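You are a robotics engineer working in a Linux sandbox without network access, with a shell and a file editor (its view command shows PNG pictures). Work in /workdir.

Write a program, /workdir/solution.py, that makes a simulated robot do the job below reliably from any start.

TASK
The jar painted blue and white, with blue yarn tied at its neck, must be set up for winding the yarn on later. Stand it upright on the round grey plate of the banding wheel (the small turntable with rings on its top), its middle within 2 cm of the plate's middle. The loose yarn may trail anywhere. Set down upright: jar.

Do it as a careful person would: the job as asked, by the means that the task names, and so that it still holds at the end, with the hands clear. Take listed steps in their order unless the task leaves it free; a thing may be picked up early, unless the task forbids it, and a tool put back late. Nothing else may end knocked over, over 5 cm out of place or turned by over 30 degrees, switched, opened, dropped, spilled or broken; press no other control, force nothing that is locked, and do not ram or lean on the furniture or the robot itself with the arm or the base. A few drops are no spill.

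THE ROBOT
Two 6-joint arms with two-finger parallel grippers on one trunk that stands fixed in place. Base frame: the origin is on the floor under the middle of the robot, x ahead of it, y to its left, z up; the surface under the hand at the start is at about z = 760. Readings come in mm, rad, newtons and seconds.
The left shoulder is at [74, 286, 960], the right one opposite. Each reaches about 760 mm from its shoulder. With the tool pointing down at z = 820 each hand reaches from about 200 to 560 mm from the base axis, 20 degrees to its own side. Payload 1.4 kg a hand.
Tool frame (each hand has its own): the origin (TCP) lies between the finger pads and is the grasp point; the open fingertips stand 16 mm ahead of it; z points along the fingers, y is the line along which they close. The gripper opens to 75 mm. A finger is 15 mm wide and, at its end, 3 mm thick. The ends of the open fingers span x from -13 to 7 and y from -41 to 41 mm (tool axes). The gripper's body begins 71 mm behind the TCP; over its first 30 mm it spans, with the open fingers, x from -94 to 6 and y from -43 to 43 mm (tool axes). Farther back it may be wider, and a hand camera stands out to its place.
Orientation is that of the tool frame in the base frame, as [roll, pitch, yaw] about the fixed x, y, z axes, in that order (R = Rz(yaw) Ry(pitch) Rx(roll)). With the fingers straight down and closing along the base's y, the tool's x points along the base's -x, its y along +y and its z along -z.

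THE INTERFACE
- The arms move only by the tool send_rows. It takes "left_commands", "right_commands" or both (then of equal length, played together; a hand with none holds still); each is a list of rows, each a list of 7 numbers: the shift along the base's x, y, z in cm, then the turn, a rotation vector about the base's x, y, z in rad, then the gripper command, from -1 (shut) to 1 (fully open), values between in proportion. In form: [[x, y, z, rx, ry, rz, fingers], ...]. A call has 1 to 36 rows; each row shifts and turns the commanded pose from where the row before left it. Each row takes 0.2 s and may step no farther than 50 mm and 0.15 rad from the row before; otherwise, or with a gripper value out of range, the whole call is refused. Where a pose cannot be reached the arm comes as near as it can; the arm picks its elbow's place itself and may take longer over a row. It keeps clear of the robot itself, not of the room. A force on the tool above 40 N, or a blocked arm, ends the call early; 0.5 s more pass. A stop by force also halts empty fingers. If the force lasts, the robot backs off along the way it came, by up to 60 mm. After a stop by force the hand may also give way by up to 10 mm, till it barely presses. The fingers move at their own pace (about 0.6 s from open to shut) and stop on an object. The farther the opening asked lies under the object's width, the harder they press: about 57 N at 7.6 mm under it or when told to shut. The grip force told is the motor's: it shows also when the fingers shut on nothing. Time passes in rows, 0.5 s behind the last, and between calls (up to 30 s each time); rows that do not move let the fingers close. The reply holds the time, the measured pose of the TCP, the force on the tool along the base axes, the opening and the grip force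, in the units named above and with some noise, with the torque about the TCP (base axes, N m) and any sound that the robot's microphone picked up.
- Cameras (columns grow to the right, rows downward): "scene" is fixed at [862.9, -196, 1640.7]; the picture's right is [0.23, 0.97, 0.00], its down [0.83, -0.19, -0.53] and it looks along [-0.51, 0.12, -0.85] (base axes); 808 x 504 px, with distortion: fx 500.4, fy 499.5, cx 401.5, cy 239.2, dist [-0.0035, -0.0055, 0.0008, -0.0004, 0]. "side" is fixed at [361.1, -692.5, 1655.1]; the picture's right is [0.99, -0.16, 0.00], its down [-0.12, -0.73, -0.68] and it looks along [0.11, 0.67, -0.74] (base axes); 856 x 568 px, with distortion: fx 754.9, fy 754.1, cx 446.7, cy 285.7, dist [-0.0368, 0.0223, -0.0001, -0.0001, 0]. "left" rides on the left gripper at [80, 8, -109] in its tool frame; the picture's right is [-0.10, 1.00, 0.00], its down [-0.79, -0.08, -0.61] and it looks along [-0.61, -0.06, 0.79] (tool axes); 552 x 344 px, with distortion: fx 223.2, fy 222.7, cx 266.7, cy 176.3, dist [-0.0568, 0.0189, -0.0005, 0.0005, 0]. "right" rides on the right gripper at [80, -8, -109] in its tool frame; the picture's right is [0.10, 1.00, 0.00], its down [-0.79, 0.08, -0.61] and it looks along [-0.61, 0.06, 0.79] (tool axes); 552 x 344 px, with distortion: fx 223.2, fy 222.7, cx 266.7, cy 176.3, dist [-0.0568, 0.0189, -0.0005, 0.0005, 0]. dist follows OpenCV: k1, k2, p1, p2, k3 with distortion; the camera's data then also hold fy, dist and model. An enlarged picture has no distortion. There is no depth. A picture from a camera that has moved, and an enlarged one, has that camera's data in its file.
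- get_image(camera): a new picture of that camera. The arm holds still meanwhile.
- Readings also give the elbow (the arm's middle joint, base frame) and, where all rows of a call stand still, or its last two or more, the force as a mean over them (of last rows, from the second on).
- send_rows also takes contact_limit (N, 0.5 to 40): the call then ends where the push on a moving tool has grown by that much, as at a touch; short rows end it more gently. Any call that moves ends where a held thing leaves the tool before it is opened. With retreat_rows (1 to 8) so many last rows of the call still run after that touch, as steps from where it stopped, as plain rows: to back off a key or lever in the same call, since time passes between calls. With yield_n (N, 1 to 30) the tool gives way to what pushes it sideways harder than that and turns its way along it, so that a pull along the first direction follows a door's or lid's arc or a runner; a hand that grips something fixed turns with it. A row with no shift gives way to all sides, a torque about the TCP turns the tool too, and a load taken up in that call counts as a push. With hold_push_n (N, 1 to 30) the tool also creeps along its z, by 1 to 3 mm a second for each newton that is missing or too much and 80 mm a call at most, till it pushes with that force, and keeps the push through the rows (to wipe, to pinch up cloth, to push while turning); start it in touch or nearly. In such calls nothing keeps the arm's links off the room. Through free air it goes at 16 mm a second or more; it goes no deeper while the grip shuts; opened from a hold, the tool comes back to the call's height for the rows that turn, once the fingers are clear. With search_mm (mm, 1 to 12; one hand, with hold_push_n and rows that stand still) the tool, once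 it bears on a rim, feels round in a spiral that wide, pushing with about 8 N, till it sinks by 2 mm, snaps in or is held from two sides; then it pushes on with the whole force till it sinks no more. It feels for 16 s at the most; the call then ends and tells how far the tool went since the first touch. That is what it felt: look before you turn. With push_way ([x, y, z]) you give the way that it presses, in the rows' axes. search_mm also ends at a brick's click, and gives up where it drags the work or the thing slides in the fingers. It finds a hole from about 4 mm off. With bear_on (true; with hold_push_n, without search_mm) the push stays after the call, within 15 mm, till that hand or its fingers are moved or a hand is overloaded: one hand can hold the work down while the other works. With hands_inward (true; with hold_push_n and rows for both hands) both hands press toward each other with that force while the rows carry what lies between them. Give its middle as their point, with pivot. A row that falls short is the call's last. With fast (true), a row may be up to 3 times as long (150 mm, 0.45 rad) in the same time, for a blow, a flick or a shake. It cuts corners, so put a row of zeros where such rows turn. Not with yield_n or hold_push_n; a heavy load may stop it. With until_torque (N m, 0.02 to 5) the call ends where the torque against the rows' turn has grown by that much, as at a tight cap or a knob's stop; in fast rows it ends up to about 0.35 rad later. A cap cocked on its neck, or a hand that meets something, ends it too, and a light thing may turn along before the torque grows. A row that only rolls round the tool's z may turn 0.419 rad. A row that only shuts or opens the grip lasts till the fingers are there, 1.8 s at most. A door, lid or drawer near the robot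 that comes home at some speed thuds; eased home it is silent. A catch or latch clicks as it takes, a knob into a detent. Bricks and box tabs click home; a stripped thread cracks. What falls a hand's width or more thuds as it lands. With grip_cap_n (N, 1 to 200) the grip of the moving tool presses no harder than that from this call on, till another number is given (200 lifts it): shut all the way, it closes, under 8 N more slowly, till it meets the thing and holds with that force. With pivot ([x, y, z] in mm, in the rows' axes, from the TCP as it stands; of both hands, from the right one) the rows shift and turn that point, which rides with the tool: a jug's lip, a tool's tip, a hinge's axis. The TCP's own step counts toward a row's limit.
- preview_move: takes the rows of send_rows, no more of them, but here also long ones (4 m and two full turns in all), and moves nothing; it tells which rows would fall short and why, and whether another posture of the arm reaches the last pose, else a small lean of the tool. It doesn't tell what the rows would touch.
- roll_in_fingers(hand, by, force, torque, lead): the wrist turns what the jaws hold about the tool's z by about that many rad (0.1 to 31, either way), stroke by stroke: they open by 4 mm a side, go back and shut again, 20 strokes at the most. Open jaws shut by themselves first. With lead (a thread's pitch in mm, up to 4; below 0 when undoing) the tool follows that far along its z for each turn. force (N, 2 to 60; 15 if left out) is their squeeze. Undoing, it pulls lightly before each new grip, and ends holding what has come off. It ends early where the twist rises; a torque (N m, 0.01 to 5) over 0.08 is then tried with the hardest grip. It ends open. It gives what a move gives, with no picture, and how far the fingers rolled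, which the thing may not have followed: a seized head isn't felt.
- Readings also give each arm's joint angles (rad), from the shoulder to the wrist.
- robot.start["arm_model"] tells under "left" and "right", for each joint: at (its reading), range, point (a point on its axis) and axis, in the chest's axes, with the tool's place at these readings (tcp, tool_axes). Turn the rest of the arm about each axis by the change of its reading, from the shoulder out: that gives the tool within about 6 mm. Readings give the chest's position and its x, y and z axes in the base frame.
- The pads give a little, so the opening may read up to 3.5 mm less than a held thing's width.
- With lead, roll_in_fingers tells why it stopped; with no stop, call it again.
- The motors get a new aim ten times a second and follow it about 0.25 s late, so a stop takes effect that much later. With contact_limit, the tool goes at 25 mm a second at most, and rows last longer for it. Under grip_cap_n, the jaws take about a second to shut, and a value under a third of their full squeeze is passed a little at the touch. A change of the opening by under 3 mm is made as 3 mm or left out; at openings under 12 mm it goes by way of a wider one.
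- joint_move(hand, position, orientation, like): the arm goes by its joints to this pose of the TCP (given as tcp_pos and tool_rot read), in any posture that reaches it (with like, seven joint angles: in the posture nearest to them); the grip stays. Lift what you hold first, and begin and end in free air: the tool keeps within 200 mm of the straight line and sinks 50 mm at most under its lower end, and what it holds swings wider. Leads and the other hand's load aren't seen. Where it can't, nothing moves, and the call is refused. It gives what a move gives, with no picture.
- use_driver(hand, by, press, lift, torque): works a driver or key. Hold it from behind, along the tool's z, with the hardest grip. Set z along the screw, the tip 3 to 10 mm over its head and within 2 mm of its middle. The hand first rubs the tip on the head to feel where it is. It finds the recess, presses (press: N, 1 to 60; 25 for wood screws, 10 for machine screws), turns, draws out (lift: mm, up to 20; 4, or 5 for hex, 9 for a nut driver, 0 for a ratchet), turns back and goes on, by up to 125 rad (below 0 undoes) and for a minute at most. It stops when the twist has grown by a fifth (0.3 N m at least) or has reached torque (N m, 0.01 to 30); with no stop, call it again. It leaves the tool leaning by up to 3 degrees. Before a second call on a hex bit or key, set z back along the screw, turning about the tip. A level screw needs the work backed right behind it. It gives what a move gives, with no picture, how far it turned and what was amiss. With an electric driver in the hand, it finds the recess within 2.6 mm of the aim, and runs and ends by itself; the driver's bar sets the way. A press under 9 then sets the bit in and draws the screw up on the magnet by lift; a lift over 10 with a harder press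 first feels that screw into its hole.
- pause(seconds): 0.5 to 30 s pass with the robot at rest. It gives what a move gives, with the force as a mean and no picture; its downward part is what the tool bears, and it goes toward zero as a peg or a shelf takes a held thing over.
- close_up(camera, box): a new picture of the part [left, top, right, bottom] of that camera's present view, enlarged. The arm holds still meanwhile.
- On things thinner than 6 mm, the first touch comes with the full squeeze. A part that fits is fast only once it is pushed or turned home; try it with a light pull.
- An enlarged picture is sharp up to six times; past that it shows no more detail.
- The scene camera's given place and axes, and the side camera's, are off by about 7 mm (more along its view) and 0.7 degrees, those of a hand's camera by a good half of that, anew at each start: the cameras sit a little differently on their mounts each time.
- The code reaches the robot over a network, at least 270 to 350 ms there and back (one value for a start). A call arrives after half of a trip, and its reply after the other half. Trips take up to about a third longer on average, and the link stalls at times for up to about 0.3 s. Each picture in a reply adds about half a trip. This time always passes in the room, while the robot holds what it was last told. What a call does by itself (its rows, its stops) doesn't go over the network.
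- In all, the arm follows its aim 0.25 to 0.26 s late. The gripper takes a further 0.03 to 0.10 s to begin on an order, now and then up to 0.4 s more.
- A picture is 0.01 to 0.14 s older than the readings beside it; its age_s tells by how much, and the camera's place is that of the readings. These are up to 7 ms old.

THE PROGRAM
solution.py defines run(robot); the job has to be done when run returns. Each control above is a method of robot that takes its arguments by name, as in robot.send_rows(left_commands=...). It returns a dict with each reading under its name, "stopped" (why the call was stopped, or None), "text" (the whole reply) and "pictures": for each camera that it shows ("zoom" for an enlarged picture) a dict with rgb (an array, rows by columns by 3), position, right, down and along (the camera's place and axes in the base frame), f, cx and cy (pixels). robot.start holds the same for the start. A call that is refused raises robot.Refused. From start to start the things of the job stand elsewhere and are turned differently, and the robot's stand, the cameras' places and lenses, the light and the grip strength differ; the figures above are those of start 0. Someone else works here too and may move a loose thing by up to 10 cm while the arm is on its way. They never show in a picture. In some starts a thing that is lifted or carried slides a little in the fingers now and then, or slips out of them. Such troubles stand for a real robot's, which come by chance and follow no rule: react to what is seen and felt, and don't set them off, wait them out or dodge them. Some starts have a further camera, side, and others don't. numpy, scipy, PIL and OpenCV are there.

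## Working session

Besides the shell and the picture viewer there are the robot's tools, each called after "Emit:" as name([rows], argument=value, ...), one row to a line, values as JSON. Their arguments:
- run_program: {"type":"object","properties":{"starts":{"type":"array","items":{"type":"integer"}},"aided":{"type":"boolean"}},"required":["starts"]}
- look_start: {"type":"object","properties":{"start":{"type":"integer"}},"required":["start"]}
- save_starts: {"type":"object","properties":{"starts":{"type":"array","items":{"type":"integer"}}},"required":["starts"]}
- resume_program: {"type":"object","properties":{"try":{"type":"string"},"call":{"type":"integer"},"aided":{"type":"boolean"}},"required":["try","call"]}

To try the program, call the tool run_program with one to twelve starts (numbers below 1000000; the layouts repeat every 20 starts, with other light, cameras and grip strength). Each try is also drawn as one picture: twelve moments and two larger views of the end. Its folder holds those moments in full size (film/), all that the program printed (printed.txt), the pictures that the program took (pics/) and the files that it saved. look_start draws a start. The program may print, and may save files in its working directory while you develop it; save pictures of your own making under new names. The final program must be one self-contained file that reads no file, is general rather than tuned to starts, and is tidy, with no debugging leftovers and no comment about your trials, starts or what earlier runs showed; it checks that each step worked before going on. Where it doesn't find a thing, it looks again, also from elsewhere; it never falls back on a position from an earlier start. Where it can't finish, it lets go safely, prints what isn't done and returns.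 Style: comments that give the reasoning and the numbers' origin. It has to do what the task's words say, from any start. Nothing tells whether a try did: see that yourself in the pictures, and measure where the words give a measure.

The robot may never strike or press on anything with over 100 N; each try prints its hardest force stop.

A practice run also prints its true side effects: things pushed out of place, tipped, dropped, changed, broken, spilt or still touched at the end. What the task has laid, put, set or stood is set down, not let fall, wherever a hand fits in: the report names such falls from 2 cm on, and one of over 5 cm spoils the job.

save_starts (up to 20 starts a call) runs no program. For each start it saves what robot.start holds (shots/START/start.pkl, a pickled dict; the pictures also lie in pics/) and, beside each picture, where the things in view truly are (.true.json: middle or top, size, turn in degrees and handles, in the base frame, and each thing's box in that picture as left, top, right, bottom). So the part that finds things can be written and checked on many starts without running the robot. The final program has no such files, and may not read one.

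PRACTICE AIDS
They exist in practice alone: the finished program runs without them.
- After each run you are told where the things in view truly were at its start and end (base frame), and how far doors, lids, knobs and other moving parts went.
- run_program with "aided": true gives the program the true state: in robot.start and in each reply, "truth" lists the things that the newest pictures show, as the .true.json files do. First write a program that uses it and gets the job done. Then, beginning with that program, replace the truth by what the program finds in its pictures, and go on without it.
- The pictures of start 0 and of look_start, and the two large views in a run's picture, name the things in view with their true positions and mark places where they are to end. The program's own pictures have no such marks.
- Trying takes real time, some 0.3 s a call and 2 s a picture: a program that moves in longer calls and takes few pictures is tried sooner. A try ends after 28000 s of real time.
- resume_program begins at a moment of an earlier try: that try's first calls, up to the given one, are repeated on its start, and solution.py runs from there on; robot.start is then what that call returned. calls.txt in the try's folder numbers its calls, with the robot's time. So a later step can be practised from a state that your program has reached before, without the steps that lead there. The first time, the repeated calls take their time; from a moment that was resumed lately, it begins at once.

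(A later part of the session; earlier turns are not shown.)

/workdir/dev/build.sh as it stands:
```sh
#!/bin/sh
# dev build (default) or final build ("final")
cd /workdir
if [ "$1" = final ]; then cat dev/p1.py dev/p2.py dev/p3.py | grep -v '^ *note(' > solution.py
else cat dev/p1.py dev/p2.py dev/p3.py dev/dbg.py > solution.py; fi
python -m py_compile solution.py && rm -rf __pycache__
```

Emit:
run_program(starts=[32,33,34,35,36,37,38,39,45,41])

```text
start 32: the program ran to its end; ended at 115 s after 72 calls; force stops 0; side effects: none; picture: runs/022_start32/film.png
truly, at the start (base frame, mm): leaf-patterned jar middle [541.0, -49.0, 827.0], turned -146.0 degrees; banding wheel top [445.0, 50.0, 820.0], turned -135.0 degrees; banding wheel head middle [445.0, 50.0, 814.0], turned to -0.0 degrees (shut 0.0, open 360.0); banding wheel middle [445.0, 50.0, 781.0], turned -135.0 degrees; length of yarn middle [523.0, -129.0, 772.0]; pearl flower middle [291.0, -424.0, 762.0], turned -135.0 degrees; pearl flower middle [278.0, -436.0, 762.0], turned -118.0 degrees; pearl flower middle [305.0, -438.0, 762.0], turned -50.0 degrees; pearl flower middle [292.0, -450.0, 762.0], turned -33.0 degrees; pearl flower middle [265.0, -449.0, 762.0], turned -101.0 degrees; pearl flower middle [319.0, -452.0, 762.0], turned 35.0 degrees; pearl flower middle [279.0, -463.0, 762.0], turned -16.0 degrees; pearl flower middle [306.0, -465.0, 762.0], turned 52.0 degrees; pearl flower middle [253.0, -462.0, 762.0], turned -84.0 degrees; backing card middle [279.0, -463.0, 760.0], turned -135.0 degrees; pearl flower middle [294.0, -477.0, 762.0], turned 69.0 degrees
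truly, at the end (base frame, mm): leaf-patterned jar middle [444.0, 48.0, 888.0], turned -136.0 degrees; banding wheel top [445.0, 50.0, 820.0], turned -135.0 degrees; glue gun switch middle [255.0, -650.0, 854.0], slid to 0.0 (shut 0.0, open 13.0); pearl flower middle [253.0, -462.0, 762.0], turned -84.0 degrees; pearl flower middle [240.0, -474.0, 762.0], turned -67.0 degrees; pearl flower middle [267.0, -476.0, 762.0], turned 1.0 degrees; pearl flower middle [265.0, -449.0, 762.0], turned -101.0 degrees; pearl flower middle [254.0, -489.0, 762.0], turned 18.0 degrees; pearl flower middle [279.0, -463.0, 762.0], turned -16.0 degrees; pearl flower middle [281.0, -490.0, 762.0], turned 86.0 degrees; pearl flower middle [278.0, -436.0, 762.0], turned -118.0 degrees; pearl flower middle [268.0, -503.0, 762.0], turned 103.0 degrees; backing card middle [279.0, -463.0, 760.0], turned -135.0 degrees; pearl flower middle [292.0, -450.0, 762.0], turned -33.0 degrees; pearl flower middle [291.0, -424.0, 762.0], turned -135.0 degrees; pearl flower middle [305.0, -438.0, 762.0], turned -50.0 degrees
truly, parts that move: banding wheel head turns from 0 (shut) to 360 (open) degrees: -0 at the start, -0 to 0.9 on the way, -0 at the end; glue gun switch slides from 0 (shut) to 13 (open) mm: 0 at the start, 0 to 0 on the way, 0 at the end
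Done: the jar stands 1 mm from the plate's middle.

start 33: the program ran to its end; ended at 123 s after 73 calls; force stops 0; side effects: none; picture: runs/022_start33/film.png
truly, at the start (base frame, mm): leaf-patterned jar middle [537.0, -55.0, 827.0], turned 58.0 degrees; banding wheel top [445.0, 50.0, 820.0], turned -135.0 degrees; banding wheel head middle [445.0, 50.0, 814.0], turned to -0.0 degrees (shut 0.0, open 360.0); banding wheel middle [445.0, 50.0, 781.0], turned -135.0 degrees; pearl flower middle [291.0, -424.0, 762.0], turned -135.0 degrees; pearl flower middle [278.0, -436.0, 762.0], turned -118.0 degrees; length of yarn middle [569.0, -213.0, 767.0]; pearl flower middle [305.0, -438.0, 762.0], turned -50.0 degrees; pearl flower middle [265.0, -449.0, 762.0], turned -101.0 degrees; pearl flower middle [292.0, -450.0, 762.0], turned -33.0 degrees; pearl flower middle [319.0, -452.0, 762.0], turned 35.0 degrees; pearl flower middle [253.0, -462.0, 762.0], turned -84.0 degrees; pearl flower middle [279.0, -463.0, 762.0], turned -16.0 degrees; backing card middle [279.0, -463.0, 760.0], turned -135.0 degrees
truly, at the end (base frame, mm): leaf-patterned jar middle [448.0, 51.0, 888.0], turned 42.0 degrees; banding wheel top [445.0, 50.0, 820.0], turned -134.0 degrees; glue gun switch middle [255.0, -650.0, 854.0], slid to 0.0 (shut 0.0, open 13.0); pearl flower middle [240.0, -474.0, 762.0], turned -67.0 degrees; pearl flower middle [254.0, -489.0, 762.0], turned 18.0 degrees; pearl flower middle [253.0, -462.0, 762.0], turned -84.0 degrees; pearl flower middle [267.0, -476.0, 762.0], turned 1.0 degrees; pearl flower middle [265.0, -449.0, 762.0], turned -101.0 degrees; pearl flower middle [268.0, -503.0, 762.0], turned 103.0 degrees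; pearl flower middle [279.0, -463.0, 762.0], turned -16.0 degrees; pearl flower middle [281.0, -490.0, 762.0], turned 86.0 degrees; pearl flower middle [294.0, -477.0, 762.0], turned 69.0 degrees; backing card middle [279.0, -463.0, 760.0], turned -135.0 degrees; pearl flower middle [278.0, -436.0, 762.0], turned -118.0 degrees; pearl flower middle [292.0, -450.0, 762.0], turned -33.0 degrees; pearl flower middle [306.0, -465.0, 762.0], turned 52.0 degrees
truly, parts that move: banding wheel head turns from 0 (shut) to 360 (open) degrees: -0 at the start, -0 to 3.1 on the way, 1.2 at the end; leaf punch lever turns from 0 (shut) to 14 (open) degrees: -0 at the start, -0 to -0 on the way, -0 at the end; glue gun switch slides from 0 (shut) to 13 (open) mm: 0 at the start, 0 to 0 on the way, 0 at the end
Done: the jar stands 2 mm from the plate's middle.

start 34: the program ran to its end; ended at 201 s after 118 calls; force stops 0; side effects: none; picture: runs/022_start34/film.png
truly, at the start (base frame, mm): leaf-patterned jar middle [552.0, -58.0, 827.0], turned 162.0 degrees; banding wheel top [410.0, 14.0, 820.0], turned -135.0 degrees; banding wheel head middle [410.0, 14.0, 814.0], turned to -0.0 degrees (shut 0.0, open 360.0); banding wheel middle [410.0, 14.0, 781.0], turned -135.0 degrees; pearl flower middle [255.0, -459.0, 762.0], turned -135.0 degrees; pearl flower middle [269.0, -473.0, 762.0], turned -50.0 degrees; pearl flower middle [243.0, -472.0, 762.0], turned -118.0 degrees; pearl flower middle [284.0, -487.0, 762.0], turned 35.0 degrees; pearl flower middle [257.0, -486.0, 762.0], turned -33.0 degrees; pearl flower middle [230.0, -484.0, 762.0], turned -101.0 degrees; pearl flower middle [271.0, -500.0, 762.0], turned 52.0 degrees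; pearl flower middle [244.0, -498.0, 762.0], turned -16.0 degrees; backing card middle [244.0, -498.0, 760.0], turned -135.0 degrees; pearl flower middle [217.0, -497.0, 762.0], turned -84.0 degrees; pearl flower middle [258.0, -513.0, 762.0], turned 69.0 degrees; pearl flower middle [231.0, -511.0, 762.0], turned 1.0 degrees
truly, at the end (base frame, mm): leaf-patterned jar middle [413.0, 12.0, 888.0], turned 140.0 degrees; banding wheel top [410.0, 14.0, 820.0], turned -132.0 degrees; pearl flower middle [243.0, -472.0, 762.0], turned -118.0 degrees; pearl flower middle [255.0, -459.0, 762.0], turned -135.0 degrees; pearl flower middle [257.0, -486.0, 762.0], turned -33.0 degrees; pearl flower middle [269.0, -473.0, 762.0], turned -50.0 degrees; pearl flower middle [230.0, -484.0, 762.0], turned -101.0 degrees; pearl flower middle [244.0, -498.0, 762.0], turned -16.0 degrees; pearl flower middle [271.0, -500.0, 762.0], turned 52.0 degrees; pearl flower middle [284.0, -487.0, 762.0], turned 35.0 degrees; pearl flower middle [217.0, -497.0, 762.0], turned -84.0 degrees; backing card middle [244.0, -498.0, 760.0], turned -135.0 degrees; pearl flower middle [258.0, -513.0, 762.0], turned 69.0 degrees; pearl flower middle [231.0, -511.0, 762.0], turned 1.0 degrees; pearl flower middle [245.0, -525.0, 762.0], turned 86.0 degrees; pearl flower middle [204.0, -510.0, 762.0], turned -67.0 degrees
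truly, parts that move: banding wheel head turns from 0 (shut) to 360 (open) degrees: -0 at the start, -0 to 3.5 on the way, 3.5 at the end
Setback: the jar has slid in the fingers.
Done: the jar stands 4 mm from the plate's middle.

start 35: the program ran to its end; ended at 122 s after 70 calls; force stops 0; side effects: none; picture: runs/022_start35/film.png
truly, at the start (base frame, mm): leaf-patterned jar middle [544.0, -34.0, 827.0], turned 152.0 degrees; banding wheel top [410.0, 14.0, 820.0], turned -135.0 degrees; banding wheel head middle [410.0, 14.0, 814.0], turned to -0.0 degrees (shut 0.0, open 360.0); banding wheel middle [410.0, 14.0, 781.0], turned -135.0 degrees; pearl flower middle [255.0, -459.0, 762.0], turned -135.0 degrees; pearl flower middle [269.0, -473.0, 762.0], turned -50.0 degrees; pearl flower middle [243.0, -472.0, 762.0], turned -118.0 degrees; pearl flower middle [284.0, -487.0, 762.0], turned 35.0 degrees; pearl flower middle [257.0, -486.0, 762.0], turned -33.0 degrees; pearl flower middle [271.0, -500.0, 762.0], turned 52.0 degrees; pearl flower middle [244.0, -498.0, 762.0], turned -16.0 degrees; backing card middle [244.0, -498.0, 760.0], turned -135.0 degrees; pearl flower middle [258.0, -513.0, 762.0], turned 69.0 degrees
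truly, at the end (base frame, mm): leaf-patterned jar middle [408.0, 17.0, 888.0], turned 139.0 degrees; banding wheel top [410.0, 14.0, 820.0], turned -137.0 degrees; pearl flower middle [243.0, -472.0, 762.0], turned -118.0 degrees; pearl flower middle [255.0, -459.0, 762.0], turned -135.0 degrees; pearl flower middle [257.0, -486.0, 762.0], turned -33.0 degrees; pearl flower middle [269.0, -473.0, 762.0], turned -50.0 degrees; pearl flower middle [230.0, -484.0, 762.0], turned -101.0 degrees; pearl flower middle [244.0, -498.0, 762.0], turned -16.0 degrees; pearl flower middle [217.0, -497.0, 762.0], turned -84.0 degrees; backing card middle [244.0, -498.0, 760.0], turned -135.0 degrees; pearl flower middle [258.0, -513.0, 762.0], turned 69.0 degrees; pearl flower middle [231.0, -511.0, 762.0], turned 1.0 degrees; pearl flower middle [245.0, -525.0, 762.0], turned 86.0 degrees; pearl flower middle [204.0, -510.0, 762.0], turned -67.0 degrees; pearl flower middle [219.0, -524.0, 762.0], turned 18.0 degrees; pearl flower middle [233.0, -538.0, 762.0], turned 103.0 degrees
truly, parts that move: banding wheel head turns from 0 (shut) to 360 (open) degrees: -0 at the start, -2.2 to 1.9 on the way, -2.2 at the end
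Done: the jar stands 3 mm from the plate's middle.

start 36: the program ran to its end; ended at 123 s after 71 calls; force stops 0; side effects: none; picture: runs/022_start36/film.png
truly, at the start (base frame, mm): leaf-patterned jar middle [583.0, -38.0, 829.0], turned -84.0 degrees; banding wheel top [445.0, 49.0, 820.0], turned -135.0 degrees; banding wheel head middle [445.0, 49.0, 814.0], turned to -0.0 degrees (shut 0.0, open 360.0); banding wheel middle [445.0, 49.0, 781.0], turned -135.0 degrees; length of yarn middle [530.0, -132.0, 768.0]; pearl flower middle [291.0, -424.0, 762.0], turned -135.0 degrees; pearl flower middle [278.0, -436.0, 762.0], turned -118.0 degrees; pearl flower middle [305.0, -438.0, 762.0], turned -50.0 degrees; pearl flower middle [265.0, -449.0, 762.0], turned -101.0 degrees; pearl flower middle [292.0, -450.0, 762.0], turned -33.0 degrees; pearl flower middle [319.0, -452.0, 762.0], turned 35.0 degrees
truly, at the end (base frame, mm): leaf-patterned jar middle [451.0, 46.0, 888.0], turned -39.0 degrees; banding wheel top [445.0, 49.0, 820.0], turned -137.0 degrees; glue gun switch middle [255.0, -650.0, 854.0], slid to 0.0 (shut 0.0, open 13.0); pearl flower middle [240.0, -474.0, 762.0], turned -67.0 degrees; pearl flower middle [252.0, -462.0, 762.0], turned -84.0 degrees; pearl flower middle [254.0, -489.0, 762.0], turned 18.0 degrees; pearl flower middle [267.0, -476.0, 762.0], turned 1.0 degrees; pearl flower middle [265.0, -449.0, 762.0], turned -101.0 degrees; pearl flower middle [279.0, -463.0, 762.0], turned -16.0 degrees; pearl flower middle [268.0, -503.0, 762.0], turned 103.0 degrees; pearl flower middle [281.0, -490.0, 762.0], turned 86.0 degrees; backing card middle [279.0, -463.0, 760.0], turned -135.0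 degrees; pearl flower middle [293.0, -477.0, 762.0], turned 69.0 degrees; pearl flower middle [278.0, -436.0, 762.0], turned -118.0 degrees; pearl flower middle [292.0, -450.0, 762.0], turned -33.0 degrees; pearl flower middle [306.0, -465.0, 762.0], turned 52.0 degrees
truly, parts that move: banding wheel head turns from 0 (shut) to 360 (open) degrees: -0 at the start, -3.7 to -0 on the way, -1.8 at the end; glue gun switch slides from 0 (shut) to 13 (open) mm: 0 at the start, 0 to 0 on the way, 0 at the end
Done: the jar stands 5 mm from the plate's middle.

start 37: the program ran to its end; ended at 124 s after 72 calls; force stops 0; side effects: none; picture: runs/022_start37/film.png
truly, at the start (base frame, mm): leaf-patterned jar middle [622.0, -119.0, 827.0], turned 149.0 degrees; banding wheel top [410.0, 14.0, 820.0], turned -135.0 degrees; banding wheel head middle [410.0, 14.0, 814.0], turned to -0.0 degrees (shut 0.0, open 360.0); banding wheel middle [410.0, 14.0, 781.0], turned -135.0 degrees; pearl flower middle [255.0, -459.0, 762.0], turned -135.0 degrees; pearl flower middle [269.0, -473.0, 762.0], turned -50.0 degrees; pearl flower middle [243.0, -472.0, 762.0], turned -118.0 degrees; pearl flower middle [284.0, -487.0, 762.0], turned 35.0 degrees; pearl flower middle [257.0, -486.0, 762.0], turned -33.0 degrees; pearl flower middle [230.0, -484.0, 762.0], turned -101.0 degrees; pearl flower middle [271.0, -500.0, 762.0], turned 52.0 degrees; pearl flower middle [244.0, -498.0, 762.0], turned -16.0 degrees; backing card middle [244.0, -498.0, 760.0], turned -135.0 degrees; pearl flower middle [217.0, -497.0, 762.0], turned -84.0 degrees; pearl flower middle [258.0, -513.0, 762.0], turned 69.0 degrees; pearl flower middle [231.0, -511.0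, 762.0], turned 1.0 degrees
truly, at the end (base frame, mm): leaf-patterned jar middle [410.0, 16.0, 888.0], turned -142.0 degrees; banding wheel top [410.0, 14.0, 820.0], turned -137.0 degrees; pearl flower middle [243.0, -472.0, 762.0], turned -118.0 degrees; pearl flower middle [257.0, -486.0, 762.0], turned -33.0 degrees; pearl flower middle [230.0, -484.0, 762.0], turned -101.0 degrees; pearl flower middle [255.0, -459.0, 762.0], turned -135.0 degrees; pearl flower middle [244.0, -498.0, 762.0], turned -16.0 degrees; pearl flower middle [269.0, -473.0, 762.0], turned -50.0 degrees; pearl flower middle [217.0, -497.0, 762.0], turned -84.0 degrees; pearl flower middle [271.0, -500.0, 762.0], turned 52.0 degrees; pearl flower middle [231.0, -511.0, 762.0], turned 1.0 degrees; backing card middle [244.0, -498.0, 760.0], turned -135.0 degrees; pearl flower middle [258.0, -513.0, 762.0], turned 69.0 degrees; pearl flower middle [284.0, -487.0, 762.0], turned 35.0 degrees; pearl flower middle [245.0, -525.0, 762.0], turned 86.0 degrees; pearl flower middle [204.0, -510.0, 762.0], turned -67.0 degrees
truly, parts that move: banding wheel head turns from 0 (shut) to 360 (open) degrees: -0 at the start, -2 to 3.8 on the way, -2 at the end; white tea light button slides from 0 (shut) to 2 (open) mm: -0 at the start, -0 to -0 on the way, -0 at the end; yellow tea light button slides from 0 (shut) to 2 (open) mm: -0 at the start, -0 to -0 on the way, -0 at the end; pink tea light button slides from 0 (shut) to 2 (open) mm: -0 at the start, -0 to -0 on the way, -0 at the end
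Done: the jar stands 2 mm from the plate's middle.

start 38: the program ran to its end; ended at 124 s after 72 calls; force stops 0; side effects: none; picture: runs/022_start38/film.png
truly, at the start (base frame, mm): leaf-patterned jar middle [672.0, -75.0, 827.0], turned 179.0 degrees; banding wheel top [445.0, 50.0, 820.0], turned -135.0 degrees; glue gun switch middle [255.0, -650.0, 854.0], slid to 0.0 (shut 0.0, open 13.0); pearl flower middle [253.0, -462.0, 762.0], turned -84.0 degrees; pearl flower middle [265.0, -449.0, 762.0], turned -101.0 degrees; pearl flower middle [267.0, -476.0, 762.0], turned 1.0 degrees; pearl flower middle [279.0, -463.0, 762.0], turned -16.0 degrees; pearl flower middle [240.0, -474.0, 762.0], turned -67.0 degrees; pearl flower middle [254.0, -489.0, 762.0], turned 18.0 degrees; pearl flower middle [278.0, -436.0, 762.0], turned -118.0 degrees; pearl flower middle [292.0, -450.0, 762.0], turned -33.0 degrees; pearl flower middle [281.0, -490.0, 762.0], turned 86.0 degrees; backing card middle [279.0, -463.0, 760.0], turned -135.0 degrees; pearl flower middle [294.0, -477.0, 762.0], turned 69.0 degrees; pearl flower middle [268.0, -503.0, 762.0], turned 103.0 degrees; pearl flower middle [306.0, -465.0, 762.0], turned 52.0 degrees
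truly, at the end (base frame, mm): leaf-patterned jar middle [444.0, 54.0, 888.0], turned -140.0 degrees; banding wheel top [445.0, 50.0, 820.0], turned -135.0 degrees; glue gun switch middle [255.0, -650.0, 854.0], slid to 0.0 (shut 0.0, open 13.0); pearl flower middle [253.0, -462.0, 762.0], turned -84.0 degrees; pearl flower middle [240.0, -474.0, 762.0], turned -67.0 degrees; pearl flower middle [267.0, -476.0, 762.0], turned 1.0 degrees; pearl flower middle [265.0, -449.0, 762.0], turned -101.0 degrees; pearl flower middle [254.0, -489.0, 762.0], turned 18.0 degrees; pearl flower middle [279.0, -463.0, 762.0], turned -16.0 degrees; pearl flower middle [281.0, -490.0, 762.0], turned 86.0 degrees; pearl flower middle [278.0, -436.0, 762.0], turned -118.0 degrees; pearl flower middle [268.0, -503.0, 762.0], turned 103.0 degrees; backing card middle [279.0, -463.0, 760.0], turned -135.0 degrees; pearl flower middle [292.0, -450.0, 762.0], turned -33.0 degrees; pearl flower middle [294.0, -477.0, 762.0], turned 69.0 degrees; pearl flower middle [306.0, -465.0, 762.0], turned 52.0 degrees
truly, parts that move: glue gun switch slides from 0 (shut) to 13 (open) mm: 0 at the start, 0 to 0 on the way, 0 at the end; banding wheel head turns from 0 (shut) to 360 (open) degrees: -0 at the start, -0.9 to 0.4 on the way, 0.4 at the end; yellow tea light button slides from 0 (shut) to 2 (open) mm: -0 at the start, -0 to -0 on the way, -0 at the end; pink tea light button slides from 0 (shut) to 2 (open) mm: -0 at the start, -0 to -0 on the way, -0 at the end
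Done: the jar stands 4 mm from the plate's middle.

start 39: the program ran to its end; ended at 114 s after 70 calls; force stops 0; side effects: none; picture: runs/022_start39/film.png
truly, at the start (base frame, mm): leaf-patterned jar middle [649.0, -35.0, 827.0], turned 178.0 degrees; banding wheel top [445.0, 49.0, 820.0], turned -135.0 degrees; banding wheel head middle [445.0, 49.0, 814.0], turned to -0.0 degrees (shut 0.0, open 360.0); banding wheel middle [445.0, 49.0, 781.0], turned -135.0 degrees; pearl flower middle [291.0, -424.0, 762.0], turned -135.0 degrees; pearl flower middle [278.0, -436.0, 762.0], turned -118.0 degrees; pearl flower middle [305.0, -438.0, 762.0], turned -50.0 degrees; pearl flower middle [265.0, -449.0, 762.0], turned -101.0 degrees; pearl flower middle [292.0, -450.0, 762.0], turned -33.0 degrees; pearl flower middle [319.0, -452.0, 762.0], turned 35.0 degrees; pearl flower middle [252.0, -462.0, 762.0], turned -84.0 degrees; pearl flower middle [279.0, -463.0, 762.0], turned -16.0 degrees; backing card middle [279.0, -463.0, 760.0], turned -135.0 degrees; pearl flower middle [306.0, -465.0, 762.0], turned 52.0 degrees; pearl flower middle [240.0, -474.0, 762.0], turned -67.0 degrees; pearl flower middle [267.0, -476.0, 762.0], turned 1.0 degrees
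truly, at the end (base frame, mm): leaf-patterned jar middle [449.0, 47.0, 888.0], turned -140.0 degrees; banding wheel top [445.0, 49.0, 820.0], turned -135.0 degrees; glue gun switch middle [255.0, -650.0, 854.0], slid to 0.0 (shut 0.0, open 13.0); pearl flower middle [252.0, -462.0, 762.0], turned -84.0 degrees; pearl flower middle [240.0, -474.0, 762.0], turned -67.0 degrees; pearl flower middle [265.0, -449.0, 762.0], turned -101.0 degrees; pearl flower middle [267.0, -476.0, 762.0], turned 1.0 degrees; pearl flower middle [254.0, -489.0, 762.0], turned 18.0 degrees; pearl flower middle [279.0, -463.0, 762.0], turned -16.0 degrees; pearl flower middle [278.0, -436.0, 762.0], turned -118.0 degrees; pearl flower middle [281.0, -490.0, 762.0], turned 86.0 degrees; backing card middle [279.0, -463.0, 760.0], turned -135.0 degrees; pearl flower middle [292.0, -450.0, 762.0], turned -33.0 degrees; pearl flower middle [268.0, -503.0, 762.0], turned 103.0 degrees; pearl flower middle [293.0, -477.0, 762.0], turned 69.0 degrees; pearl flower middle [306.0, -465.0, 762.0], turned 52.0 degrees
truly, parts that move: banding wheel head turns from 0 (shut) to 360 (open) degrees: -0 at the start, -0 to 3.6 on the way, 0.5 at the end; white tea light button slides from 0 (shut) to 2 (open) mm: -0 at the start, -0 to -0 on the way, -0 at the end; glue gun switch slides from 0 (shut) to 13 (open) mm: 0 at the start, 0 to 0 on the way, 0 at the end
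Done: the jar stands 5 mm from the plate's middle.

start 45: the program ran to its end; ended at 211 s after 118 calls; force stops 0; side effects: none; picture: runs/022_start45/film.png
truly, at the start (base frame, mm): leaf-patterned jar middle [539.0, -59.0, 827.0], turned 77.0 degrees; banding wheel top [445.0, 50.0, 820.0], turned -135.0 degrees; banding wheel head middle [445.0, 50.0, 814.0], turned to -0.0 degrees (shut 0.0, open 360.0); banding wheel middle [445.0, 50.0, 781.0], turned -135.0 degrees; pearl flower middle [291.0, -424.0, 762.0], turned -135.0 degrees; pearl flower middle [278.0, -436.0, 762.0], turned -118.0 degrees; pearl flower middle [305.0, -438.0, 762.0], turned -50.0 degrees; pearl flower middle [292.0, -450.0, 762.0], turned -33.0 degrees; pearl flower middle [265.0, -449.0, 762.0], turned -101.0 degrees; pearl flower middle [319.0, -452.0, 762.0], turned 35.0 degrees; pearl flower middle [279.0, -463.0, 762.0], turned -16.0 degrees; pearl flower middle [306.0, -465.0, 762.0], turned 52.0 degrees; pearl flower middle [253.0, -462.0, 762.0], turned -84.0 degrees; backing card middle [279.0, -463.0, 760.0], turned -135.0 degrees; length of yarn middle [621.0, -199.0, 767.0]; pearl flower middle [294.0, -477.0, 762.0], turned 69.0 degrees
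truly, at the end (base frame, mm): leaf-patterned jar middle [444.0, 55.0, 888.0], turned 52.0 degrees; banding wheel top [445.0, 50.0, 820.0], turned -137.0 degrees; glue gun switch middle [255.0, -650.0, 854.0], slid to 0.0 (shut 0.0, open 13.0); pearl flower middle [253.0, -462.0, 762.0], turned -84.0 degrees; pearl flower middle [240.0, -474.0, 762.0], turned -67.0 degrees; pearl flower middle [267.0, -476.0, 762.0], turned 1.0 degrees; pearl flower middle [254.0, -489.0, 762.0], turned 18.0 degrees; pearl flower middle [265.0, -449.0, 762.0], turned -101.0 degrees; pearl flower middle [279.0, -463.0, 762.0], turned -16.0 degrees; pearl flower middle [281.0, -490.0, 762.0], turned 86.0 degrees; pearl flower middle [268.0, -503.0, 762.0], turned 103.0 degrees; pearl flower middle [278.0, -436.0, 762.0], turned -118.0 degrees; backing card middle [279.0, -463.0, 760.0], turned -135.0 degrees; pearl flower middle [294.0, -477.0, 762.0], turned 69.0 degrees; pearl flower middle [292.0, -450.0, 762.0], turned -33.0 degrees; pearl flower middle [306.0, -465.0, 762.0], turned 52.0 degrees
truly, parts that move: banding wheel head turns from 0 (shut) to 360 (open) degrees: -0 at the start, -4.7 to -0 on the way, -2.4 at the end; glue gun switch slides from 0 (shut) to 13 (open) mm: 0 at the start, 0 to 0 on the way, 0 at the end
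Setback: the jar has slid in the fingers.
Done: the jar stands 6 mm from the plate's middle.

start 41: the program ran to its end; ended at 233 s after 123 calls; force stops 0; side effects: none; picture: runs/022_start41/film.png
truly, at the start (base frame, mm): leaf-patterned jar middle [763.0, -89.0, 827.0], turned 55.0 degrees; banding wheel top [516.0, 191.0, 820.0], turned -135.0 degrees; glue gun switch middle [326.0, -508.0, 854.0], slid to 0.0 (shut 0.0, open 13.0); hot-melt rod in the glue gun middle [354.0, -558.0, 856.0], slid to 0.0 (shut 0.0, open 46.0); glue gun middle [323.0, -504.0, 808.0], turned 120.0 degrees; glue gun trigger middle [328.0, -511.0, 793.0], turned to -0.0 degrees (shut 0.0, open 22.0); wooden star middle [214.0, -379.0, 762.0], turned -110.0 degrees; pearl flower middle [339.0, -361.0, 762.0], turned 103.0 degrees; wooden heart middle [176.0, -410.0, 762.0], turned -85.0 degrees; wooden heart middle [247.0, -339.0, 762.0], turned -135.0 degrees; pearl flower middle [325.0, -347.0, 762.0], turned 18.0 degrees; pearl flower middle [310.0, -333.0, 762.0], turned -67.0 degrees; glitter foam strip middle [390.0, -418.0, 761.0], turned -132.0 degrees; pearl flower middle [337.0, -334.0, 762.0], turned 1.0 degrees; pearl flower middle [323.0, -320.0, 762.0], turned -84.0 degrees; wooden star middle [145.0, -450.0, 762.0], turned -60.0 degrees
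truly, at the end (base frame, mm): leaf-patterned jar middle [518.0, 193.0, 888.0], turned 46.0 degrees; banding wheel top [516.0, 191.0, 820.0], turned -134.0 degrees; glue gun switch middle [326.0, -508.0, 854.0], slid to 0.0 (shut 0.0, open 13.0); hot-melt rod in the glue gun middle [354.0, -558.0, 856.0], slid to 0.0 (shut 0.0, open 46.0); glue gun middle [323.0, -504.0, 808.0], turned 120.0 degrees; glue gun trigger middle [328.0, -511.0, 793.0], turned to -0.0 degrees (shut 0.0, open 22.0); wooden heart middle [176.0, -410.0, 762.0], turned -85.0 degrees; wooden star middle [214.0, -379.0, 762.0], turned -110.0 degrees; wooden star middle [145.0, -450.0, 762.0], turned -60.0 degrees; wooden heart middle [247.0, -339.0, 762.0], turned -135.0 degrees; pearl flower middle [339.0, -361.0, 762.0], turned 103.0 degrees; pearl flower middle [325.0, -347.0, 762.0], turned 18.0 degrees; pearl flower middle [310.0, -333.0, 762.0], turned -67.0 degrees; glitter foam strip middle [390.0, -418.0, 761.0], turned -132.0 degrees; pearl flower middle [337.0, -334.0, 762.0], turned 1.0 degrees; pearl flower middle [323.0, -320.0, 762.0], turned -84.0 degrees
truly, parts that move: glue gun switch slides from 0 (shut) to 13 (open) mm: 0 at the start, 0 to 0 on the way, 0 at the end; hot-melt rod in the glue gun slides from 0 (shut) to 46 (open) mm: 0 at the start, 0 to 0 on the way, 0 at the end; glue gun trigger turns from 0 (shut) to 22 (open) degrees: -0 at the start, -0 to -0 on the way, -0 at the end; leaf punch lever turns from 0 (shut) to 14 (open) degrees: -0 at the start, -0 to -0 on the way, -0 at the end; banding wheel head turns from 0 (shut) to 360 (open) degrees: -0 at the start, -0 to 1.8 on the way, 0.6 at the end; yellow tea light button slides from 0 (shut) to 2 (open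) mm: -0 at the start, -0 to -0 on the way, -0 at the end; white tea light button slides from 0 (shut) to 2 (open) mm: -0 at the start, -0 to -0 on the way, -0 at the end; pink tea light button slides from 0 (shut) to 2 (open) mm: -0 at the start, -0 to -0 on the way, -0 at the end
Done: the jar stands 3 mm from the plate's middle.
```

```bash
cd /workdir; for s in 34 45; do grep -v ' plate \| sided ' runs/022_start$s/trace.txt | awk '/plan/{p=1} p{print} /Setback/{n++; c=1} c{k++} k>6{exit}' | cut -c1-130; echo; done; for s in 34 45; do grep 'plan' runs/022_start$s/trace.txt; done
```

```text
 15.8 plan left 116.0 55.0 16.6 None 
 23.2 track <[555.5 -55.1 759.1] t[-0.2 -2.3] s0.64> [-2.4 -0.8  2.6] 
 23.2 approach 90 [-86.5   3.   52.7] yaw 2 
 26.5 track <[557.4 -53.2 759.2] t[ 0.  -2.5] s0.74> [2.4 1.3 0.1] 
 26.5 approach 45 [-49.4  -4.4  42. ] yaw -0 
 29.4 track <[557.2 -54.1 759.2] t[-0.3 -2.3] s0.65> [-0.9 -0.3 -0. ] 
 29.4 approach 18 [-16.7   1.   34.8] yaw -0 
 31.5 track <[557.3 -54.4 759.2] t[-0.3 -2.3] s0.67> [-0.1 -0.4 -0. ] 
 31.5 approach 3 [-4.8  1.3 27.9] yaw -0 
 33.6 sink [ 1.1  0.4 23.5] 75.1 
 35.2 sink [ 2.6 -0.4 19.8] 75.1 
 36.9 sink [-0.8  0.5  8.4] 75.1 
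 38.5 sink [ 0.6 -0.4  3.6] 75.1 
 39.9 sink [ 0.5  0.1 -0.3] 75.1 
 41.5 track <[555.8 -55.6 759.4] t[-0.2 -1.8] s0.69> [-1.   0.2  0.5] 
 41.5 look [ 1.5  0.3 -0.8] 71.7 
 41.5 way scene <[550.  -55.8 761.9] t[0.  0.2] s0.64> [-142.6   73.5   60.5] 
 45.9 carry [ -5.5   3.2 -10.6] 1.6 71.7 
 47.5 carry [ -8.5   6.2 -10.7] 2.9 71.7 
 49.1 carry [ -6.8   4.6 -10.4] 4.5 71.7 
 51.3 carry [ 6.1 -6.1  1.3] 17.9 71.4 
 51.3 track <[564.9 -62.5 761.3] t[-1.  -0.8] s0.74> [ -2.5   2.1 -15.7] 
 51.3 look [ 4.7 -0.6 14.9] 71.4 
Setback: the jar has slid in the fingers.
 54.6 carry [-0.5  1.3  5.9] 2.1 71.4 
 56.2 carry [ 0.7 -0.5  6.1] 2.1 71.4 
 57.9 carry [ 3.4 -2.6  5.1] 1.3 71.4 
 59.5 carry [ 4.3 -2.8  5.7] 1.0 71.4 
 61.1 carry [ 4.4 -2.8  5.7] 0.7 71.4 
 62.7 carry [ 4.2 -2.9  5.8] 0.5 71.4 

 17.0 plan right 116.0 55.0 42.0 None 
 25.1 track <[537.8 -61.3 752.6] t[1.4 1.2] s0.70> [-3.5  6.  -3.9] 
 25.1 approach 90 [-94.2  -5.8  60.1] yaw 9 
 29.0 track <[536.5 -57.8 753.9] t[1.3 1. ] s0.69> [-1.6  3.   1.3] 
 29.0 approach 45 [-51.   -0.9  43.2] yaw 9 
 32.1 track <[535.6 -56.  754.8] t[1.3 1.2] s0.61> [-0.8  2.2  0.9] 
 32.1 approach 18 [-19.   -2.7  33.7] yaw 11 
 34.6 track <[535.1 -55.7 755.3] t[1.3 1.1] s0.59> [-0.6  0.1  0.5] 
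 34.6 approach 3 [-3.4 -1.2 29.5] yaw 11 
 36.9 sink [ 2.3 -0.8 26.1] 74.9 
 38.6 sink [ 1.8 -1.9 18.2] 74.9 
 40.2 sink [ 1.  -1.  12.6] 74.9 
 41.9 sink [ 2.6 -1.3 10.4] 74.9 
 43.5 sink [ 0.3 -0.6  0.4] 74.9 
 45.2 track <[533.1 -57.9 755.7] t[1.5 1. ] s0.55> [-1.5 -2.1  1. ] 
 45.2 look [ 2.8 -1.3 -0.5] 72.0 
 45.2 way scene <[544.2 -53.2 774. ] t[ 0.2 -0.5] s0.19> [-84.  107.4  59.7] 
 50.1 carry [-10.6  -2.8 -10.2] 2.1 72.0 
 51.7 carry [-10.   -4.6 -11.1] 3.0 72.0 
 53.5 carry [ -8.8  -4.3 -11.4] 3.6 72.0 
 55.7 carry [9.  2.6 6.3] 21.9 70.4 
 55.7 track <[541.5 -61.8 760.7] t[ 1.  -0.2] s0.40> [ -2.5  -3.1 -16.6] 
 55.7 look [ 6.6 -2.3 16.2] 70.4 
Setback: the jar has slid in the fingers.
 59.6 carry [-0.5 -0.1  6.1] 5.5 70.4 
 61.3 carry [0.6 0.8 5.4] 4.8 70.4 
 63.0 carry [5.8 2.9 5.9] 4.7 70.4 
 64.7 carry [6.1 2.7 5.6] 4.3 70.4 
 66.6 carry [8.4 5.1 5.3] 3.6 70.4 
 68.5 carry [8.  6.1 5.9] 3.5 70.4 

 15.8 plan left 116.0 55.0 16.6 None 
 98.7 plan left 116.0 55.0 16.6 None 
 17.0 plan right 116.0 55.0 42.0 None 
104.2 plan right 116.0 55.0 39.1 None 
```

```bash
cd /workdir; dev/build.sh
```

```text
(no output)
```

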